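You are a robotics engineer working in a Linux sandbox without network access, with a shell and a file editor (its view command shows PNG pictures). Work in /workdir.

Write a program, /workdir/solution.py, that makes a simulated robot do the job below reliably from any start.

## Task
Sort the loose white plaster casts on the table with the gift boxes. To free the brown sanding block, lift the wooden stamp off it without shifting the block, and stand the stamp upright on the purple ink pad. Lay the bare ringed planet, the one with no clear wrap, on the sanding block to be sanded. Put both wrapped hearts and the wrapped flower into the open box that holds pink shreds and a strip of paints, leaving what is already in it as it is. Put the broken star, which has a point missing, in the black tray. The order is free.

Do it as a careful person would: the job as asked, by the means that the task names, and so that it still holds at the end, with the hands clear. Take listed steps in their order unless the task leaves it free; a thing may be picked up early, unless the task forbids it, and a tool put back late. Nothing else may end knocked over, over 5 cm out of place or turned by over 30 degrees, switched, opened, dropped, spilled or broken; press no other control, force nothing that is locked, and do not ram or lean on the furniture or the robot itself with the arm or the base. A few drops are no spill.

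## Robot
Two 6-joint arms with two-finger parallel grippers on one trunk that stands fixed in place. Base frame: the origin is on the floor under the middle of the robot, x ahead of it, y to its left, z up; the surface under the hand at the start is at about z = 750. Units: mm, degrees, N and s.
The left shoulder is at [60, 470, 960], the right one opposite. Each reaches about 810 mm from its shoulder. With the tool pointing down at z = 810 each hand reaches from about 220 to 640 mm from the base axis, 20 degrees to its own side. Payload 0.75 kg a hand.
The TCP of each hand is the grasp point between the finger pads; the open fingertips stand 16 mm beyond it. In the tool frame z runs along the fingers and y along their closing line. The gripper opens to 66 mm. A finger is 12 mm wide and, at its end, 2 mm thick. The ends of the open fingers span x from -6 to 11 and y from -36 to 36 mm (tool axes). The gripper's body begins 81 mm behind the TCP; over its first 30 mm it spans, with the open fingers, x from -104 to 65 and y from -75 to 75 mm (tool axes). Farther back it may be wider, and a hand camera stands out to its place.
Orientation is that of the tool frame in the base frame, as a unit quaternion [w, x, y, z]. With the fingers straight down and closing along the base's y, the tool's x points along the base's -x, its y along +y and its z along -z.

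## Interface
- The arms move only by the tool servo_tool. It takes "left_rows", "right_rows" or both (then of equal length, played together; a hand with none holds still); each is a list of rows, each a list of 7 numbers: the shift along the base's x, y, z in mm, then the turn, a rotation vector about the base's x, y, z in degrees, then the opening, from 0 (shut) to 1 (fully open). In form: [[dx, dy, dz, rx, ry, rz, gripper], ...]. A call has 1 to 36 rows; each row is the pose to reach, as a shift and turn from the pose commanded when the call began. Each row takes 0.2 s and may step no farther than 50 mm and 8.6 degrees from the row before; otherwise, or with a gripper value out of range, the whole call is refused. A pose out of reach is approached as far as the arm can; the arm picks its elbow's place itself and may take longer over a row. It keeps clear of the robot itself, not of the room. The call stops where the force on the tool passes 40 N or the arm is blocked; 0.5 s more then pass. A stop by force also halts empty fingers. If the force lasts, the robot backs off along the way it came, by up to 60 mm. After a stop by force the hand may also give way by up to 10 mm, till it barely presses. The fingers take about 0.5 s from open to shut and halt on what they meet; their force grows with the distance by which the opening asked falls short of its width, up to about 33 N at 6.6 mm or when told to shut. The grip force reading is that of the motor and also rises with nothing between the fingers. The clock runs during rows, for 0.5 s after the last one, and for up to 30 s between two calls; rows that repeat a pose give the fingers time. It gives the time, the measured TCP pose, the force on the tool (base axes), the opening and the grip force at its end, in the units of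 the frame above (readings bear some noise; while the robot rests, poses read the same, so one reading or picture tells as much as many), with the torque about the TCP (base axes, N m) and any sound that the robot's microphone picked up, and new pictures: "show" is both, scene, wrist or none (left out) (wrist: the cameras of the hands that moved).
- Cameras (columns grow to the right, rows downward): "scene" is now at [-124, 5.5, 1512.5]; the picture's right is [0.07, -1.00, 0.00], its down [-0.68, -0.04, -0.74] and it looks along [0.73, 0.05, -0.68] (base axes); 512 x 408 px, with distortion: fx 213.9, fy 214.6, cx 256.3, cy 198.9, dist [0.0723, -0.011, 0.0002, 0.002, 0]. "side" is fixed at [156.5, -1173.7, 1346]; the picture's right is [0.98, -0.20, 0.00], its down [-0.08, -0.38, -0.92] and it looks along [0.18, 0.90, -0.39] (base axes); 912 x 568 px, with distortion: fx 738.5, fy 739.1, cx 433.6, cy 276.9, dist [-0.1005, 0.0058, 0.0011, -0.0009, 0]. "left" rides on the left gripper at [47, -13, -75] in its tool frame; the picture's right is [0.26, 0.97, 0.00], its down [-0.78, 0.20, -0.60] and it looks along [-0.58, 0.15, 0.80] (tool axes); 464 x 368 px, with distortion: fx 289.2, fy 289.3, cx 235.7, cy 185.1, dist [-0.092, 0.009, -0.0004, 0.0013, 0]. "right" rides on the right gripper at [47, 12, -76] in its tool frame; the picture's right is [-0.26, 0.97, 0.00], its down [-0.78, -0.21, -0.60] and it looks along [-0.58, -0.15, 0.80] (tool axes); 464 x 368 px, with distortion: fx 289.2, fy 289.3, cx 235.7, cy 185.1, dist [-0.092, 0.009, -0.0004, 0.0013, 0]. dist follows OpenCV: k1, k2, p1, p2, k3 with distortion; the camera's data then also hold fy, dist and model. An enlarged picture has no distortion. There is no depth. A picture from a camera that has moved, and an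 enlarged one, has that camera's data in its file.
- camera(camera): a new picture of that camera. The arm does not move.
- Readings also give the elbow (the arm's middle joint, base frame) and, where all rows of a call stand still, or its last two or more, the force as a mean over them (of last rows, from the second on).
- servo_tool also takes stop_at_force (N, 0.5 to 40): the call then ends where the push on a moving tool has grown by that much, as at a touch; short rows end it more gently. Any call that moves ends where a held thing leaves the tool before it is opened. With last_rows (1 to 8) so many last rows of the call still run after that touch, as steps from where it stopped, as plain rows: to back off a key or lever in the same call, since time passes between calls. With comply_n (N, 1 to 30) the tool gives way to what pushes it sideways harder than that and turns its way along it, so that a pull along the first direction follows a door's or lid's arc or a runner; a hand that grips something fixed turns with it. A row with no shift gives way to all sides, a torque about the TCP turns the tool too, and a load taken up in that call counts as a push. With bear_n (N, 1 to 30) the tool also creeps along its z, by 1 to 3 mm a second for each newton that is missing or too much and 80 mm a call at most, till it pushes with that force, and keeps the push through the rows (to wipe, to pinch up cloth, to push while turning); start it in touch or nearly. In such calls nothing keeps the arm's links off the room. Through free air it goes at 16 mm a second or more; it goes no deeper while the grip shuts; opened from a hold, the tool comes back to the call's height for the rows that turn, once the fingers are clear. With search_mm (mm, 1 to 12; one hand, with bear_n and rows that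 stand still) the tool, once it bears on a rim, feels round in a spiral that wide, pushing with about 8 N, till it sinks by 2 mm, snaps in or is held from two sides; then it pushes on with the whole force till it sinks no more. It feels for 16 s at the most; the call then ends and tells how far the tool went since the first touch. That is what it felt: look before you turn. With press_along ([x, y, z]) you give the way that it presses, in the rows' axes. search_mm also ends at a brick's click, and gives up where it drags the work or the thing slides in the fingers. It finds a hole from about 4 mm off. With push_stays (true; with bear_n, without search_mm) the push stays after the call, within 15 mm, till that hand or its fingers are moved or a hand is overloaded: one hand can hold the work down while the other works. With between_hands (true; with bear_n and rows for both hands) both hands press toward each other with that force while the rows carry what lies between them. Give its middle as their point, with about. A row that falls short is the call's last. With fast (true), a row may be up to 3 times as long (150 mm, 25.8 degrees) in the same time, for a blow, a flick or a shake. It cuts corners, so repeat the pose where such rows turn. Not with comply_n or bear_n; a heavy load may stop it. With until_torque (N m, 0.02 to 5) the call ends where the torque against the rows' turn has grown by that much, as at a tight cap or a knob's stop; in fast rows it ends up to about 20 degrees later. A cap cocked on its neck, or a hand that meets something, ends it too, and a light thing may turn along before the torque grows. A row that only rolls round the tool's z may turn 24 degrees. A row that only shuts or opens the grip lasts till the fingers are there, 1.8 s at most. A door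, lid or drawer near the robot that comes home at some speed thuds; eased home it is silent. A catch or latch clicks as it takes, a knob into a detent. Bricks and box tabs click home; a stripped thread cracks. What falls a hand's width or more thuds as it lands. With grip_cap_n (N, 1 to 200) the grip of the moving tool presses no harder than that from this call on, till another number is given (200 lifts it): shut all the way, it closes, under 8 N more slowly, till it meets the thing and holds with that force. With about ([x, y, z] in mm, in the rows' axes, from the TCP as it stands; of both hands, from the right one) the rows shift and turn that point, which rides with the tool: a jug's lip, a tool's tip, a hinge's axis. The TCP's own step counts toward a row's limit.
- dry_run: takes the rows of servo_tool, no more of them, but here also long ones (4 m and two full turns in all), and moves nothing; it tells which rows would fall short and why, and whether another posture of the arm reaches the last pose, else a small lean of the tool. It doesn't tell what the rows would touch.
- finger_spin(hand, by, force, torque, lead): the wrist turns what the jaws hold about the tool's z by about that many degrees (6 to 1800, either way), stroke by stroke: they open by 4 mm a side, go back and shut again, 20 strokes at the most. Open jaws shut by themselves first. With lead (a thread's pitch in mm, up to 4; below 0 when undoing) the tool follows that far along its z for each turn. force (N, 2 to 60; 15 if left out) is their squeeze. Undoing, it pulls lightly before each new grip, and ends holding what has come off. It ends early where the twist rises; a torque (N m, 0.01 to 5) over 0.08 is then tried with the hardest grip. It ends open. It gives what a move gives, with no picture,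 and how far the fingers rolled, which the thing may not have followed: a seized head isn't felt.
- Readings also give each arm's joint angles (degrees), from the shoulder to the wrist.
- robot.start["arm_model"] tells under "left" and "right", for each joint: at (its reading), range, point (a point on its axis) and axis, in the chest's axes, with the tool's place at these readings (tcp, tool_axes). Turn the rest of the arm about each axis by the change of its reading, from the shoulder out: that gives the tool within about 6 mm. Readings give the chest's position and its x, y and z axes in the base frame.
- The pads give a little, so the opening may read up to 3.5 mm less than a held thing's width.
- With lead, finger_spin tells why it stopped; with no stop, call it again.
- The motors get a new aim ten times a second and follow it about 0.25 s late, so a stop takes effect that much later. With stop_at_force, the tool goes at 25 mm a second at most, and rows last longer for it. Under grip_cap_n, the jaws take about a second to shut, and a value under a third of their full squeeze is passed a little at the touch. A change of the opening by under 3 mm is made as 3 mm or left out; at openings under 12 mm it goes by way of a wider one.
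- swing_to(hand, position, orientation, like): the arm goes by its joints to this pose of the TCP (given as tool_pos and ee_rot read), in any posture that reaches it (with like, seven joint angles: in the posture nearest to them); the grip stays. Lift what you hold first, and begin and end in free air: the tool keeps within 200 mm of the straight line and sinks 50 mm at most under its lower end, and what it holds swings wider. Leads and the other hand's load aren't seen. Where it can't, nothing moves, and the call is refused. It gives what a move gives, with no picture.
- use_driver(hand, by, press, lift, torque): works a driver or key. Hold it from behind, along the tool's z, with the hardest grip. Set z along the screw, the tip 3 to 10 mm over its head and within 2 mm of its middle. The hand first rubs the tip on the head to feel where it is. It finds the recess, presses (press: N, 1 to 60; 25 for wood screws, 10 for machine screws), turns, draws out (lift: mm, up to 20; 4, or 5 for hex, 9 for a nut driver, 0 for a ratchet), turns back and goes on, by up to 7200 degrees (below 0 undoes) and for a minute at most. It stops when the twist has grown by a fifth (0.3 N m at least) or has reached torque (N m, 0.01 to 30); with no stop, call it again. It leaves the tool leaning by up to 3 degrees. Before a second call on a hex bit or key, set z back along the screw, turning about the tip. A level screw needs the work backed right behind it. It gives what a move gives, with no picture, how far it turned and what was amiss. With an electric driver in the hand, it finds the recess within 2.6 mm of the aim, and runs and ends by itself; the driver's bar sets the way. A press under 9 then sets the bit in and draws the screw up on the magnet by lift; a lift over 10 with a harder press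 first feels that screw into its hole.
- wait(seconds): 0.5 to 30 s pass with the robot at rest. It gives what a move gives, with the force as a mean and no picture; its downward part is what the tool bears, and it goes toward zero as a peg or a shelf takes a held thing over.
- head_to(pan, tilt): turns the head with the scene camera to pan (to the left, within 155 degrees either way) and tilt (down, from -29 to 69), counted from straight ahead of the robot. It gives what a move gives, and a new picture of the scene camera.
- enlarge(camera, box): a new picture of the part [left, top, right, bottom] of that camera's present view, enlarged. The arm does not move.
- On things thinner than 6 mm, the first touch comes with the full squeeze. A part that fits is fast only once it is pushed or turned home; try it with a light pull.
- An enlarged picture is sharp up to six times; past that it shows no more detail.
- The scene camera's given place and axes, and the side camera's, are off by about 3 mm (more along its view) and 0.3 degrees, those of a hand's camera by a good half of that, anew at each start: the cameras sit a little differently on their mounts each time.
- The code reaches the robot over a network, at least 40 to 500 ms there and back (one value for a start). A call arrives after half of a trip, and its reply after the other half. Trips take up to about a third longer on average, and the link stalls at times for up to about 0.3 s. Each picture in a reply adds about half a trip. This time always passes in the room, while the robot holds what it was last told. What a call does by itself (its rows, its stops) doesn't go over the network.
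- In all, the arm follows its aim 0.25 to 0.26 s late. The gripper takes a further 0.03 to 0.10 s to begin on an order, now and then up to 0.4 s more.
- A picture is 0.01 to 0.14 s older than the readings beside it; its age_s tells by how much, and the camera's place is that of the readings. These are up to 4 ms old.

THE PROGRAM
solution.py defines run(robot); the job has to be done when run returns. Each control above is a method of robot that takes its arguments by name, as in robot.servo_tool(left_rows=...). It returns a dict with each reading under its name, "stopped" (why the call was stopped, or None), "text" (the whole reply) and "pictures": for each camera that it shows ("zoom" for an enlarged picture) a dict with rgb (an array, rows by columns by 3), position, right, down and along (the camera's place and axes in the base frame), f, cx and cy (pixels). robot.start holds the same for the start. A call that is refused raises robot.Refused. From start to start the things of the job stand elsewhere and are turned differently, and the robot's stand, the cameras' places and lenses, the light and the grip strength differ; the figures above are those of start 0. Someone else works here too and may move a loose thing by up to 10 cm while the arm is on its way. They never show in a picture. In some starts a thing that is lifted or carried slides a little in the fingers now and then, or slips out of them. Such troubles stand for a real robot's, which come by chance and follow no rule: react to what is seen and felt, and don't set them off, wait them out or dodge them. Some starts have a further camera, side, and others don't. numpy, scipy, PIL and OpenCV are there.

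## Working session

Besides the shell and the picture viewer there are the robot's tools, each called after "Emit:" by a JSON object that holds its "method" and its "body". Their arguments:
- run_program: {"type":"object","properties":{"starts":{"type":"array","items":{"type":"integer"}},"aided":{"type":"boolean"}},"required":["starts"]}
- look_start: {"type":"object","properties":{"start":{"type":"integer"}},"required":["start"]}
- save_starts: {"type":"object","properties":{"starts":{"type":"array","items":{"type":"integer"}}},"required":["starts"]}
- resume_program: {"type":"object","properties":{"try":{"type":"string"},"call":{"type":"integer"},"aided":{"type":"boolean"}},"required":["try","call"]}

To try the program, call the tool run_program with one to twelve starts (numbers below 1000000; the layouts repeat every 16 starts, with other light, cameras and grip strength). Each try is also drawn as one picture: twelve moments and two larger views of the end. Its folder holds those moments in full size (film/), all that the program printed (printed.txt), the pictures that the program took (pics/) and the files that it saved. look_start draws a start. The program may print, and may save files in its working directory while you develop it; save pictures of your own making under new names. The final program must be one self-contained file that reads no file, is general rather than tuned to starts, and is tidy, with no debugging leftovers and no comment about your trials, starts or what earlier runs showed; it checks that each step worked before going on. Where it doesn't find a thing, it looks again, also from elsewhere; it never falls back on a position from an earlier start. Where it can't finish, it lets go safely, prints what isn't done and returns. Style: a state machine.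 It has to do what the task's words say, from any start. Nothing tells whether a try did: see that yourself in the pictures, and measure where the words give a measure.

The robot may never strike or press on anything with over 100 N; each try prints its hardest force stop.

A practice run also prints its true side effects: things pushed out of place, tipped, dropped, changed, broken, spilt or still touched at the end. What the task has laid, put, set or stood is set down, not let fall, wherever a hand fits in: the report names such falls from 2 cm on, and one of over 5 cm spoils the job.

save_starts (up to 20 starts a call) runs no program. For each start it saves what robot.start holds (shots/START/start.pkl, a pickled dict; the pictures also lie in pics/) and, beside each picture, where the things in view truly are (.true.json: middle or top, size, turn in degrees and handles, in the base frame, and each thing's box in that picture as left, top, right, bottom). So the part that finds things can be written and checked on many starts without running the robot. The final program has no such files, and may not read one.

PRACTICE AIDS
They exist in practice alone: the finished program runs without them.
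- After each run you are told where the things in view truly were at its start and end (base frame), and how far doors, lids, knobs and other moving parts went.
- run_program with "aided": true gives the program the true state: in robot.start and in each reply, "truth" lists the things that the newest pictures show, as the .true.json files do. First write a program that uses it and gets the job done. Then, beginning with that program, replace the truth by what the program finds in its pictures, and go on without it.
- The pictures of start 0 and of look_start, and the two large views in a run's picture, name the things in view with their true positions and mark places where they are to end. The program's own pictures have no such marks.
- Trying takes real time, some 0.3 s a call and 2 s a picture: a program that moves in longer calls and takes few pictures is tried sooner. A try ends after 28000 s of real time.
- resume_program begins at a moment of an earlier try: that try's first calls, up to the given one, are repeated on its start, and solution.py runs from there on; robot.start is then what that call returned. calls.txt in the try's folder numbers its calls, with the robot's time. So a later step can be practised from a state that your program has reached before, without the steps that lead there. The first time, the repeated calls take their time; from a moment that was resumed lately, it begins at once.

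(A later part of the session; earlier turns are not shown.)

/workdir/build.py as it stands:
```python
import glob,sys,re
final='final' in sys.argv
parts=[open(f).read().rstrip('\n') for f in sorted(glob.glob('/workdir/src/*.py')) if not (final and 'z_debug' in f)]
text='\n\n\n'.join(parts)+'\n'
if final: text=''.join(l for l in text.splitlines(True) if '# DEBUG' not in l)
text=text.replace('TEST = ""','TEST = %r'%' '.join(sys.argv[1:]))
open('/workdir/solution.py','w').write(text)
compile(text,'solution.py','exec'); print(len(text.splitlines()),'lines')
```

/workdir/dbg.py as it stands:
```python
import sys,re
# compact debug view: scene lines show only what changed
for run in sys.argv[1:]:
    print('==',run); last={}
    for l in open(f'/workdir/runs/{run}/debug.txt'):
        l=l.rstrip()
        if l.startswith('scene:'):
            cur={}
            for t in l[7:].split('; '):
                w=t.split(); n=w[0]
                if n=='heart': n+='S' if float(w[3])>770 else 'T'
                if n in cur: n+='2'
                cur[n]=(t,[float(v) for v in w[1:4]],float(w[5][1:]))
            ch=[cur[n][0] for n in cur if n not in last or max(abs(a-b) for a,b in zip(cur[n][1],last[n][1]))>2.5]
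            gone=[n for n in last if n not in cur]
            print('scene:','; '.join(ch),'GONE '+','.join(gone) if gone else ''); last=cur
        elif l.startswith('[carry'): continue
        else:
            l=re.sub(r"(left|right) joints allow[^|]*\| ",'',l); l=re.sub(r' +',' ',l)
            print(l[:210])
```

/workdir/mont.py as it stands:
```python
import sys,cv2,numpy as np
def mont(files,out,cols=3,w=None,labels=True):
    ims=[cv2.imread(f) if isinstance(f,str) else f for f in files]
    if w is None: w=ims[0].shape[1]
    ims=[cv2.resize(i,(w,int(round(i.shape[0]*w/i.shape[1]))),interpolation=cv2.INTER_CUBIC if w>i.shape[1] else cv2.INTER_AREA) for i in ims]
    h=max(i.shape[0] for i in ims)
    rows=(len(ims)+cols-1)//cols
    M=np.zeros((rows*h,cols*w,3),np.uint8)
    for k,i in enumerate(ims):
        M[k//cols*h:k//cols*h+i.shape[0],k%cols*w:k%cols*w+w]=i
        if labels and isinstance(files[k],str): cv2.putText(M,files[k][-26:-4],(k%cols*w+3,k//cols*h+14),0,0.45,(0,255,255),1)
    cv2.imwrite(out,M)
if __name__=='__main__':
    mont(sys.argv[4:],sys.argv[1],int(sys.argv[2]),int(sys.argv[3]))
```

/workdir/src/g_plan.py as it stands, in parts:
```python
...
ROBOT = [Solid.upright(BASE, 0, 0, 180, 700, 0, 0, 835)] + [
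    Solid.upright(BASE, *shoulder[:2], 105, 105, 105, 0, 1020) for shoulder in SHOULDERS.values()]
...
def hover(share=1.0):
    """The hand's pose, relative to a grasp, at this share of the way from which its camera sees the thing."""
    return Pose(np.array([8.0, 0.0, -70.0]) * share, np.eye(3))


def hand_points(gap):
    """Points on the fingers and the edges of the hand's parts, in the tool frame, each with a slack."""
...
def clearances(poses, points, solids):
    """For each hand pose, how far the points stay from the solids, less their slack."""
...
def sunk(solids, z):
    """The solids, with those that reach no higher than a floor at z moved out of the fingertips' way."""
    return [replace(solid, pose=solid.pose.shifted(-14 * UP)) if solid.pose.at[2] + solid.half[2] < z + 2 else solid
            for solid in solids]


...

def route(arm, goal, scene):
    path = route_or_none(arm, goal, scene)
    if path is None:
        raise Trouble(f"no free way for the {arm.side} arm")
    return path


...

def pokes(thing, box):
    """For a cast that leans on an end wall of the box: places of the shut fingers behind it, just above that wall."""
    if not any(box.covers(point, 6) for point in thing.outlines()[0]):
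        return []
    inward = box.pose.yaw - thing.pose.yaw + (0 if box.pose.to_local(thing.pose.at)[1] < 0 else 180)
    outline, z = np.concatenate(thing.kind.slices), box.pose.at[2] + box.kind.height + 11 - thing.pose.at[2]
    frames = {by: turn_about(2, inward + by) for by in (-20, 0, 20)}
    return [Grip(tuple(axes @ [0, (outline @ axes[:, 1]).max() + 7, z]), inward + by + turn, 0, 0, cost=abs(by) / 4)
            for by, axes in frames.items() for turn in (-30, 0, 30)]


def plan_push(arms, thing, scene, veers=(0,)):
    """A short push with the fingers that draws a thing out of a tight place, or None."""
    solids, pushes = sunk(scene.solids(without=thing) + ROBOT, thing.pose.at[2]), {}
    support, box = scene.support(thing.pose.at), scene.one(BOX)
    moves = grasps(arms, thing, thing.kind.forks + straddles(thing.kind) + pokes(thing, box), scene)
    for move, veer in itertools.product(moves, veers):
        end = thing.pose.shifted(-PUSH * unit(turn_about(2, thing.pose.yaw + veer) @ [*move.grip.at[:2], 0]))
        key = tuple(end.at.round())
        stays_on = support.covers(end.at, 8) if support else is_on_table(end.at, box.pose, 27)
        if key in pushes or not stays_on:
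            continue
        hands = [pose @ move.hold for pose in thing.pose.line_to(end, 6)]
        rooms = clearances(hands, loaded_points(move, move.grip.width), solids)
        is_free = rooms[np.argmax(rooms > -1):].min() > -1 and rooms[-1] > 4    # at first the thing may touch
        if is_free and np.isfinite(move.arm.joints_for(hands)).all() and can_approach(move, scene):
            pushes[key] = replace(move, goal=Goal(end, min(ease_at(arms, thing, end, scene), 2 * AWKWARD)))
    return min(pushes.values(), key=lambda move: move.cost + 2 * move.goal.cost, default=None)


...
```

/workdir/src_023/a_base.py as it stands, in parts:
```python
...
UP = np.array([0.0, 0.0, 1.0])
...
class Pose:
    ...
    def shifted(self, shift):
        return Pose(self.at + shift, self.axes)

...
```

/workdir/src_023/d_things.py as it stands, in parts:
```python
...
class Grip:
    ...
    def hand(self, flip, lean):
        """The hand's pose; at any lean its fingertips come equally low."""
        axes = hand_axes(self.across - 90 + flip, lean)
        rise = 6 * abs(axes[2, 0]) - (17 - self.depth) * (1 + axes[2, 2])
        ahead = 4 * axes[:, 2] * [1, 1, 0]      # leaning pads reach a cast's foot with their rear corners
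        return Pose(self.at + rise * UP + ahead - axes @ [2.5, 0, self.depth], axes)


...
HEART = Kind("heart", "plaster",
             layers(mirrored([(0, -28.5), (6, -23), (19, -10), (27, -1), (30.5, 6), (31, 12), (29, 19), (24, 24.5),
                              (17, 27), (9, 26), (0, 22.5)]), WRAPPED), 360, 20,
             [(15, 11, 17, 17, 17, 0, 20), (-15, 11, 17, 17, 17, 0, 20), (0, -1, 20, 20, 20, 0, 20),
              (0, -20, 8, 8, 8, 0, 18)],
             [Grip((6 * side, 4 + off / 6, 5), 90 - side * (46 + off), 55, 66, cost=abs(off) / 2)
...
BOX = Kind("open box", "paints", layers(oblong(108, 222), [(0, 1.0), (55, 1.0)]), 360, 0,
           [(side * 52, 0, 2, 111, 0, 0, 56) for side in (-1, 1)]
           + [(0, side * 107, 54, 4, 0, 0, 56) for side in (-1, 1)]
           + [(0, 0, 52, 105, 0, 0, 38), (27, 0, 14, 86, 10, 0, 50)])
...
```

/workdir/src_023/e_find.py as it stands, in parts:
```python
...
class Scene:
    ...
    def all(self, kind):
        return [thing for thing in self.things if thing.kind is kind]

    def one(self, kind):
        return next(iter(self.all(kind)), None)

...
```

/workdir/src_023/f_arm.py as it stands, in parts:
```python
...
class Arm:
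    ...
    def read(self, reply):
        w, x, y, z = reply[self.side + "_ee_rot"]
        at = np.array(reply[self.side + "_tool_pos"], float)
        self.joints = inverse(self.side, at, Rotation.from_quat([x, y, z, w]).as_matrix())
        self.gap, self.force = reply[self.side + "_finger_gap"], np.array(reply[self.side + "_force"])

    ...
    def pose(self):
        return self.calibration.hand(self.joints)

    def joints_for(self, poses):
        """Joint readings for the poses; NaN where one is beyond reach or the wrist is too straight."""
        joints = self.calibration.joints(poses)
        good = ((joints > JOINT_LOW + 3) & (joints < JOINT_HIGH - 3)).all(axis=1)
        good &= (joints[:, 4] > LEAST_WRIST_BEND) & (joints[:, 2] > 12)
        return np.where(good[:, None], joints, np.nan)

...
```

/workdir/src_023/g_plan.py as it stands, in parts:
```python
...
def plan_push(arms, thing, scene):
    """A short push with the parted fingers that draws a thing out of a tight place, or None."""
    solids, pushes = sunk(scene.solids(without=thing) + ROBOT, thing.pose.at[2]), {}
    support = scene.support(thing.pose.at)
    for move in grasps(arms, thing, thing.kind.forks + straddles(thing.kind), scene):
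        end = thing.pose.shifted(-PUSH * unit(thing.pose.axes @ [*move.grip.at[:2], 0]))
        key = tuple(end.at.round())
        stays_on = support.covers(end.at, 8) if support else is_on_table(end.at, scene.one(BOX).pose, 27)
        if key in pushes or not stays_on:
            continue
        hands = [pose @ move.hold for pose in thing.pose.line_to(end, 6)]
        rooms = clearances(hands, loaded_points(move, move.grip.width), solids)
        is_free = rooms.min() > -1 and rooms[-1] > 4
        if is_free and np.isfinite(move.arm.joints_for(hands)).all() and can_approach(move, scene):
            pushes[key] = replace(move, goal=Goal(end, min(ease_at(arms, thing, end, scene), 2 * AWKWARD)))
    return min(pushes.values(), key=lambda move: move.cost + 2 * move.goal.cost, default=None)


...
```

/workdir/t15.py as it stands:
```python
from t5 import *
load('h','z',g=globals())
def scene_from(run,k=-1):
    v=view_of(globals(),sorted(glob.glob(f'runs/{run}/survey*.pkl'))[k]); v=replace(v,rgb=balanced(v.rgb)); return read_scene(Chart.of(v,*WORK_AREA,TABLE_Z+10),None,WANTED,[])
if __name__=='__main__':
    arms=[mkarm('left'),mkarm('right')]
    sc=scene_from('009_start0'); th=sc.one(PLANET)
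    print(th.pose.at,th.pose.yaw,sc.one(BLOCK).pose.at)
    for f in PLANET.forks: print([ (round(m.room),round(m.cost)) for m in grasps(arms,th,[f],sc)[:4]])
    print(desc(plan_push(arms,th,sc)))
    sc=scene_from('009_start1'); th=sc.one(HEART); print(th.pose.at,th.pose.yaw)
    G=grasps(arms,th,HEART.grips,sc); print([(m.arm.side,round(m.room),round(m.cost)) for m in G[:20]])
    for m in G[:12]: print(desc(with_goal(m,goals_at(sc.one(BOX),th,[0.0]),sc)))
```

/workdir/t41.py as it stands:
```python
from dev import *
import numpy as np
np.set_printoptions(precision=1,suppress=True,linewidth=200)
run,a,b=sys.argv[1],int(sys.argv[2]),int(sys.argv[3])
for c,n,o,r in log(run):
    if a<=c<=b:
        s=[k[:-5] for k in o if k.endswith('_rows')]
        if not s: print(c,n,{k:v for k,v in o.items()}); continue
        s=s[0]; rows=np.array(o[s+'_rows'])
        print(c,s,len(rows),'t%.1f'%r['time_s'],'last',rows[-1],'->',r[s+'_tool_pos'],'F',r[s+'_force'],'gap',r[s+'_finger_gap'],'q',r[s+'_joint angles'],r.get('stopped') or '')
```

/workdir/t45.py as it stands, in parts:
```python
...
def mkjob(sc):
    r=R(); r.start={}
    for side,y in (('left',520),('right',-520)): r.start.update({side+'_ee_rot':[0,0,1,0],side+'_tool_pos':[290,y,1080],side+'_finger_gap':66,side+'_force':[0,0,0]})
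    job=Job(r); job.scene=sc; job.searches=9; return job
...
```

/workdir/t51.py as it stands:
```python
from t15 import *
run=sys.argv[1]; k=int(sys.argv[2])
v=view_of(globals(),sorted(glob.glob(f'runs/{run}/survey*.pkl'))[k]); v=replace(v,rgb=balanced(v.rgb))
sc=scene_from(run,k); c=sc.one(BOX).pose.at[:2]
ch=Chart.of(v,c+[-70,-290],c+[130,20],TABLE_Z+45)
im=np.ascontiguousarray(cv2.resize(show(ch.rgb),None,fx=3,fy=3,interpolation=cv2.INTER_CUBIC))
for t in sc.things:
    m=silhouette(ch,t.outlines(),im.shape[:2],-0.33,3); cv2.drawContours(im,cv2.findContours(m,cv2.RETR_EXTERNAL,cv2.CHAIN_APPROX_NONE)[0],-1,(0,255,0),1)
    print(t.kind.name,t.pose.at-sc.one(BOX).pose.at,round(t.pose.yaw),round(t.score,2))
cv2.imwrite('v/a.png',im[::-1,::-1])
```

Emit:
{"method": "resume_program", "body": {"try": "021_start117", "call": 47}}

```text
start 117: the program ran to its end; ended at 267 s after 77 calls; force stops 0; side effects: none; picture: runs/025_start117/film.png
truly, at the start (base frame, mm): stamp middle [314.0, -270.0, 820.0], turned -90.0 degrees; ink pad middle [310.0, -176.0, 757.0], turned 0.0 degrees; wrapped plaster heart middle [312.0, 248.0, 760.0], turned -1.0 degrees; sample box top [282.0, 79.0, 753.0], turned -88.0 degrees; wrapped plaster flower middle [286.0, 375.0, 760.0], turned 16.0 degrees; wrapped plaster heart middle [313.0, -90.0, 793.0], turned -90.0 degrees; plaster planet middle [315.0, -350.0, 761.0], turned 0.0 degrees; sanding block middle [315.0, -270.0, 766.0], turned -90.0 degrees; broken plaster star middle [281.0, -476.0, 759.0], turned 32.0 degrees; black tray top [430.0, -420.0, 754.0], turned -89.0 degrees; sample box tuck flap middle [376.0, 82.0, 928.0], turned to 59.0 degrees (shut 0.0, open 90.0); gift box lid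 middle [496.0, -234.0, 909.0], turned to -0.0 degrees (shut 0.0, open 150.0); gift box middle [497.0, -218.0, 892.0], turned -2.0 degrees; sample box lid middle [356.0, 81.0, 855.0], turned to 115.0 degrees (shut 0.0, open 150.0); gift box lid middle [503.0, 44.0, 965.0], turned to -0.0 degrees (shut 0.0, open 150.0); gift box middle [503.0, 28.0, 948.0], turned -180.0 degrees
truly, at the end (base frame, mm): stamp middle [314.0, -270.0, 820.0], turned -90.0 degrees; ink pad middle [310.0, -176.0, 757.0], turned 0.0 degrees; wrapped plaster heart middle [312.0, 248.0, 760.0], turned -1.0 degrees; sample box top [282.0, 79.0, 753.0], turned -88.0 degrees; wrapped plaster flower middle [286.0, 375.0, 760.0], turned 16.0 degrees; wrapped plaster heart middle [273.0, -60.0, 799.0], turned -14.0 degrees; plaster planet middle [315.0, -350.0, 761.0], turned 0.0 degrees; sanding block middle [315.0, -270.0, 766.0], turned -90.0 degrees; broken plaster star middle [281.0, -476.0, 759.0], turned 32.0 degrees; black tray top [430.0, -420.0, 754.0], turned -89.0 degrees; gift box lid middle [473.0, 485.0, 965.0], turned to -0.0 degrees (shut 0.0, open 150.0); gift box middle [473.0, 501.0, 948.0], turned -1.0 degrees; gift box lid middle [492.0, 402.0, 965.0], turned to -0.0 degrees (shut 0.0, open 150.0); gift box lid middle [492.0, 498.0, 909.0], turned to -0.0 degrees (shut 0.0, open 150.0); gift box middle [492.0, 514.0, 892.0], turned 1.0 degrees; gift box middle [492.0, 386.0, 948.0], turned 180.0 degrees
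truly, parts that move: sample box tuck flap turns from 0 (shut) to 90 (open) degrees: 59 at the start, 59 to 59 on the way, 59 at the end; gift box lid turns from 0 (shut) to 150 (open) degrees: -0 at the start, -0 to -0 on the way, -0 at the end; sample box lid turns from 0 (shut) to 150 (open) degrees: 115 at the start, 115 to 115.1 on the way, 115.1 at the end; gift box lid turns from 0 (shut) to 150 (open) degrees: -0 at the start, -0 to -0 on the way, -0 at the end; gift box lid turns from 0 (shut) to 150 (open) degrees: -0 at the start, -0 to -0 on the way, -0 at the end; gift box lid turns from 0 (shut) to 150 (open) degrees: -0 at the start, -0 to -0 on the way, -0 at the end; gift box lid turns from 0 (shut) to 150 (open) degrees: -0 at the start, -0 to -0 on the way, -0 at the end; blue paint pot lid turns from 0 (shut) to 160 (open) degrees: -0 at the start, -0 to -0 on the way, -0 at the end
Not done: a heart wasn't found.
```

```bash
cd /workdir; python3 dbg.py 025_start117 | grep -v " cal " | grep -v "^ feel" | head -30; python3 t51.py 025_start117 -1; ls runs/025_start117/*.jpg | tr '\n' ' '; python3 mont.py v/m.png 3 520 v/a.png $(ls runs/025_start117/*look.jpg | head -2); python3 t41.py 025_start117 37 46
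```

```text
== 025_start117
scene: box 286 79 750 y1 s0.88; block 318 -271 750 y90 s0.88; pad 314 -177 750 y0 s0.93; sponge 318 -91 750 y-89 s0.67; tray 435 -423 750 y90 s0.67; stamp 317 -269 781 y-91 s0.57; star 285 -474 750 y33 s0.88; flower 291 375 750 y17 s0.74; planet 321 -353 750 y-3 s0.73; heart 316 251 750 y-3 s0.65; heart 305 -51 782 y-32 s0.61 
[choose call 36 t 174]
MOVE PRE heart: right y141 l-32 q5=84 room9 turn0 PUSH slot None cost23 to [317.1 -80.5 782. ]
 look heart shift [-5. -3.] turn 0 score 0.48 pics 5 call 39
 fork miss [ 0.5 -0.2 2.3 -0.3 -0.2 0.2] gap 0.0 f 4
 pushed miss [ 0.2 -0.2 3.9 -0.2 -0.1 0.1] gap 0.0 f -6
scene: sponge 319 -97 750 y-85 s0.55 GONE heartS
scene:  
 searched: flower 290 377 750 y16 s0.58 | missing ['heart']
 searched: heart 318 254 750 y-1 s0.51 | missing ['heart']
 searched: star 286 -474 750 y34 s0.57 | missing ['heart']
 searched: block 320 -273 750 y90 s0.79; tray 203 -373 750 y-90 s0.51; star 286 -475 750 y33 s0.84; planet 322 -352 750 y3 s0.52 | missing ['heart']
 searched: block 321 -273 750 y-90 s0.67; pad 313 -178 750 y0 s0.54; sponge 318 -97 750 y-85 s0.67; tray 304 -140 750 y90 s0.52; star 286 -474 750 y33 s0.69 | missing ['heart']
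 searched: block 320 -271 750 y90 s0.64; pad 317 -179 750 y-1 s0.56; sponge 318 -97 750 y-85 s0.73; planet 319 -353 750 y-2 s0.65 | missing ['heart']
[choose call 77 t 267]
[finish call 77 t 267]
open box [0. 0. 0.] 1 0.88
sanding block [  32.2 -349.2    0. ] 90 0.88
ink pad [  27.8 -256.1    0. ] 0 0.9
sponge [  32.6 -175.7    0. ] -85 0.55
black tray [ 149. -501.    0.] 90 0.68
stamp [  32.1 -349.    31. ] -84 0.6
broken star [  -1.4 -552.7    0. ] 33 0.88
flower [  4.6 297.3   0. ] 19 0.74
planet [  34.1 -431.7    0. ] -3 0.73
heart [ 31.6 172.8   0. ] -1 0.65
runs/025_start117/d01_scene.jpg runs/025_start117/d02_look.jpg runs/025_start117/d04_scene.jpg runs/025_start117/d06_scene.jpg runs/025_start117/d07_search.jpg runs/025_start117/d08_search.jpg runs/025_start117/d09_search.jpg runs/025_start117/d10_search.jpg runs/025_start117/d11_search.jpg runs/025_start117/d12_search.jpg 37 right 2 t177.8 last [0. 0. 0. 0. 0. 0. 0.] -> [283.7, -517.0, 1076.4] F [9.3, -0.5, 5.8] gap 0.0 q [-12.2, -23.2, 0.0, 110.0, 0.3, 95.3, -12.1] 
38 right 30 t184.6 last [ -19.5  524.4 -193.3  -38.4   14.5  136.5    0. ] -> [260.4, 6.4, 883.1] F [0.5, 4.8, 4.6] gap 0.0 q [77.6, 49.5, 0.0, 51.6, -28.0, 95.6, -61.8] 
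39 camera {'camera': 'right'}
40 right 6 t186.9 last [ 19.2 -18.5  -4.6   2.4  -0.8  -0.4   0. ] -> [278.3, -14.3, 860.0] F [6.5, 24.3, -4.5] gap 0.0 q [75.4, 47.0, 0.0, 61.2, -28.8, 88.4, -60.0] 
41 right 11 t189.8 last [ -1.4  -3.9 -56.5  -2.4   0.8  -0.    0. ] -> [278.5, -15.9, 823.1] F [-0.7, 0.2, 3.9] gap 0.0 q [75.3, 50.0, 0.0, 62.9, -29.0, 84.5, -58.3] 
42 right 2 t190.9 last [ 5.9 -1.3 20.4  2.  -0.9  0.3  0. ] -> [281.2, -21.3, 823.4] F [6.3, 23.6, -5.0] gap 0.0 q [74.9, 49.0, 0.0, 64.7, -29.2, 83.6, -58.1] 
43 right 2 t192.1 last [0. 0. 0. 0. 0. 0. 0.] -> [281.2, -21.4, 823.5] F [4.8, 22.3, -5.4] gap 0.0 q [74.9, 49.0, 0.0, 64.8, -29.2, 83.6, -58.1] 
44 right 8 t194.4 last [ 12.5 -21.   -0.7   0.2   0.1  -0.2   0. ] -> [294.7, -42.8, 824.8] F [6.0, 21.0, -5.9] gap 0.0 q [72.9, 45.4, 0.0, 71.4, -30.0, 79.9, -58.1] 
45 right 2 t195.5 last [0. 0. 0. 0. 0. 0. 0.] -> [294.7, -43.0, 824.9] F [5.3, 19.6, -5.7] gap 0.0 q [72.8, 45.4, 0.0, 71.5, -30.0, 79.9, -58.1] 
46 right 9 t198.0 last [-18.4  12.8  48.7   0.    0.4   0.4   0. ] -> [280.1, -30.7, 870.4] F [-0.5, -2.4, -8.0] gap 0.0 q [74.7, 43.1, 0.0, 66.4, -28.9, 87.2, -60.5] 
```

View /workdir/v/m.png

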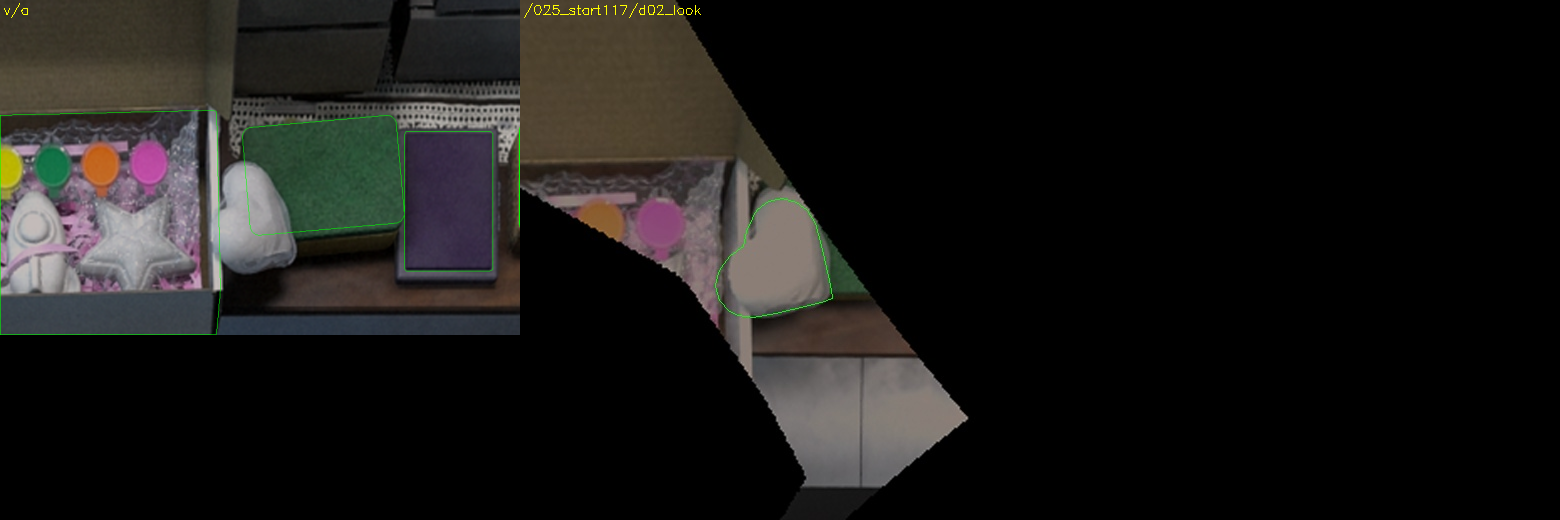

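```bash
cd /workdir; cat > t54.py <<'EOF'
from t45 import *
sc=scene_from('025_start117',0); job=mkjob(sc); thing=[t for t in sc.all(HEART) if t.pose.at[2]>770][0]; b=sc.one(BOX).pose
print(thing.pose.at-b.at,thing.pose.yaw)
solids=sunk(sc.solids(without=thing) + ROBOT, thing.pose.at[2])
for grip in HEART.grips[3:]:
  for flip in (0,180):
    row=[]
    for lean in range(-40,41,8):
        hold=grip.hand(flip,lean).shifted(-4*UP); P=[thing.pose@hold@hover(s) for s in (0,.3,.6,1)]
        c=np.array([clearances(P,hand_points(66),[s]).min() for s in solids]); ok=np.isfinite(job.arms[1].joints_for([P[0],P[-1]])).all()
        row.append('%d:%.0f(%d)%s'%(lean,c.min(),c.argmin(),'' if ok else 'x'))
    print(grip.across,flip,*row)
for i,s in enumerate(solids):
    if np.linalg.norm(s.pose.at-thing.pose.at)<170: print(i,s.pose.at-b.at,s.half)
EOF
python3 t54.py
```

```text
[  19.1 -129.4   32. ] -31.999999999999993
51 0 -40:-32(1) -32:-25(1) -24:-19(1) -16:-14(1) -8:-9(1) 0:-8(30) 8:-7(32) 16:-8(30) 24:-8(30) 32:-6(30) 40:-6(28)x
51 180 -40:-5(6)x -32:-7(30) -24:-7(30) -16:-8(32) -8:-8(30) 0:-8(1) 8:-14(1) 16:-20(1) 24:-25(1) 32:-31(1) 40:-40(1)
44 0 -40:-23(1) -32:-19(1) -24:-15(1) -16:-11(1) -8:-8(1) 0:-7(29) 8:-8(29) 16:-8(30) 24:-6(28) 32:-6(28)x 40:-6(30)x
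44 180 -40:-7(30)x -32:-6(28)x -24:-7(30) -16:-8(30) -8:-8(30) 0:-8(29) 8:-11(1) 16:-15(1) 24:-19(1) 32:-23(1) 40:-29(1)
37 0 -40:-13(1) -32:-11(1) -24:-9(1) -16:-7(1) -8:-8(30) 0:-6(29) 8:-8(29) 16:-8(29) 24:-8(30) 32:-8(29)x 40:-7(29)x
37 180 -40:-8(29)x -32:-8(29)x -24:-8(29) -16:-8(29) -8:-7(32) 0:-8(32) 8:-7(1) 16:-9(1) 24:-11(1) 32:-13(1) 40:-15(1)
4 [-52.   -1.1  28. ] [  2. 111.  28.]
5 [52.   1.1 28. ] [  2. 111.  28.]
6 [   2.3 -107.    28. ] [54.  4. 28.]
8 [ 0.  0. 19.] [ 52. 105.  19.]
9 [27.   0.6 25. ] [14. 86. 25.]
11 [  27.8 -256.1   -6.8] [47.  32.   7.2]
12 [  31.6 -169.9    2. ] [47. 33. 16.]
28 [ 76.8   1.7 103.9] [  2. 108.  54.]
30 [  63.8 -110.6  113.4] [18.  5. 44.]
32 [  78.4 -109.3  174. ] [22.  4. 24.]
```

```bash
cd /workdir; python3 - <<'EOF'
s=open('src/g_plan.py').read()
a=s.index('def pokes'); b=s.index('def plan_push')
s=s[:a]+s[b:]
s=s.replace(' + pokes(thing, box), scene)',', scene)').replace('A short push with the fingers that','A short push with the parted fingers that')
open('src/g_plan.py','w').write(s)
EOF
grep -n "def plan_push" -A20 src/g_plan.py; python3 build.py; cat t39.py; (timeout 1500 python3 t39.py 5 14 > v/l39.txt 2>&1 &)
```

```text
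305:def plan_push(arms, thing, scene, veers=(0,)):
306-    """A short push with the parted fingers that draws a thing out of a tight place, or None."""
307-    solids, pushes = sunk(scene.solids(without=thing) + ROBOT, thing.pose.at[2]), {}
308-    support, box = scene.support(thing.pose.at), scene.one(BOX)
309-    moves = grasps(arms, thing, thing.kind.forks + straddles(thing.kind), scene)
310-    for move, veer in itertools.product(moves, veers):
311-        end = thing.pose.shifted(-PUSH * unit(turn_about(2, thing.pose.yaw + veer) @ [*move.grip.at[:2], 0]))
312-        key = tuple(end.at.round())
313-        stays_on = support.covers(end.at, 8) if support else is_on_table(end.at, box.pose, 27)
314-        if key in pushes or not stays_on:
315-            continue
316-        hands = [pose @ move.hold for pose in thing.pose.line_to(end, 6)]
317-        rooms = clearances(hands, loaded_points(move, move.grip.width), solids)
318-        is_free = rooms[np.argmax(rooms > -1):].min() > -1 and rooms[-1] > 4    # at first the thing may touch
319-        if is_free and np.isfinite(move.arm.joints_for(hands)).all() and can_approach(move, scene):
320-            pushes[key] = replace(move, goal=Goal(end, min(ease_at(arms, thing, end, scene), 2 * AWKWARD)))
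321-    return min(pushes.values(), key=lambda move: move.cost + 2 * move.goal.cost, default=None)
322-
323-
324-def plan_shift(arms, thing, scene):
325-    """A short carry to a spot on the table from which the thing is easier to take, or None."""
1838 lines
# offline: one cast displaced by up to 100 mm; is the job still plannable?
from t15 import *
seed=int(sys.argv[1]); rng=np.random.default_rng(seed); debug_move=lambda j:None
def on_table(p,box):
    x,y,_=p-box.pose.at
    return x>-17+max(y-300,0)**2/250 and -735<y<430
def play(sc,only):
    r=R(); r.start={}
    for side,y in (('left',520),('right',-520)): r.start.update({side+'_ee_rot':[0,0,1,0],side+'_tool_pos':[290,y,1080],side+'_finger_gap':66,side+'_force':[0,0,0]})
    job=Job(r); job.scene=sc; job.searches=9; o=[]
    full=job.errands
    job.errands=lambda:[e for e in full() if e[0].kind is only]
    while job.choose()==job.approach:
        m=job.move; o.append('%s%s %s'%('' if m.target else 'PRE ',m.thing.kind.name[-5:],desc(m)))
        if m.goal.slot is not None: job.boxed[m.goal.slot]=m.thing.kind; job.scene.things.remove(m.thing)
        else: job.scene=job.scene.replaced(m.thing,replace(m.thing,pose=m.goal.pose))
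    return job,o
for n in range(int(sys.argv[2])):
    s=int(rng.integers(16)); sc=scene_of(s); box=sc.one(BOX)
    kind=[HEART,FLOWER,STAR,PLANET][n%4]
    # the state in which the job comes to this cast
    H=sorted(sc.all(HEART),key=lambda t:t.pose.at[1]); sc.things.remove(H[0])
    pad=sc.one(PAD); sc=sc.replaced(sc.one(STAMP),Thing(STAMP,Pose.level(*pad.pose.at[:2],764.5,0)))
    th=sc.one(kind)
    for _ in range(200):
        a=rng.uniform(0,2*np.pi); d=rng.uniform(30,100)
        new=replace(th,pose=th.pose.nudged([d*np.cos(a),d*np.sin(a),0,0,0,rng.normal(0,10)]))
        pts=new.pose.to_base(body_points(kind))
        gap=min(so.distance(pts).min() for so in sc.solids(without=th))
        if on_table(new.pose.at,box) and gap>4 and sc.support(new.pose.at) is None: break
    else: continue
    sc=sc.replaced(th,new); t0=time.time()
    job,o=play(sc,kind)
    left=[t.kind.name for t,_ in job.errands()]
    if left and kind in (HEART,FLOWER):
        other=sc.one(FLOWER if kind is HEART else HEART)
        j2,o2=play(sc,other.kind)
        if not j2.errands(): job,o=play(j2.scene,kind); left=[t.kind.name for t,_ in job.errands()]; o=['(other first)']+o
    print(s,kind.name[-5:],(new.pose.at-box.pose.at)[:2].round(),'boxx',box.pose.at[0],'yaw %d gap %d'%(new.pose.yaw,gap),'%.0fs'%(time.time()-t0),'LEFT' if left else 'ok',' | '.join(o),flush=True)
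```

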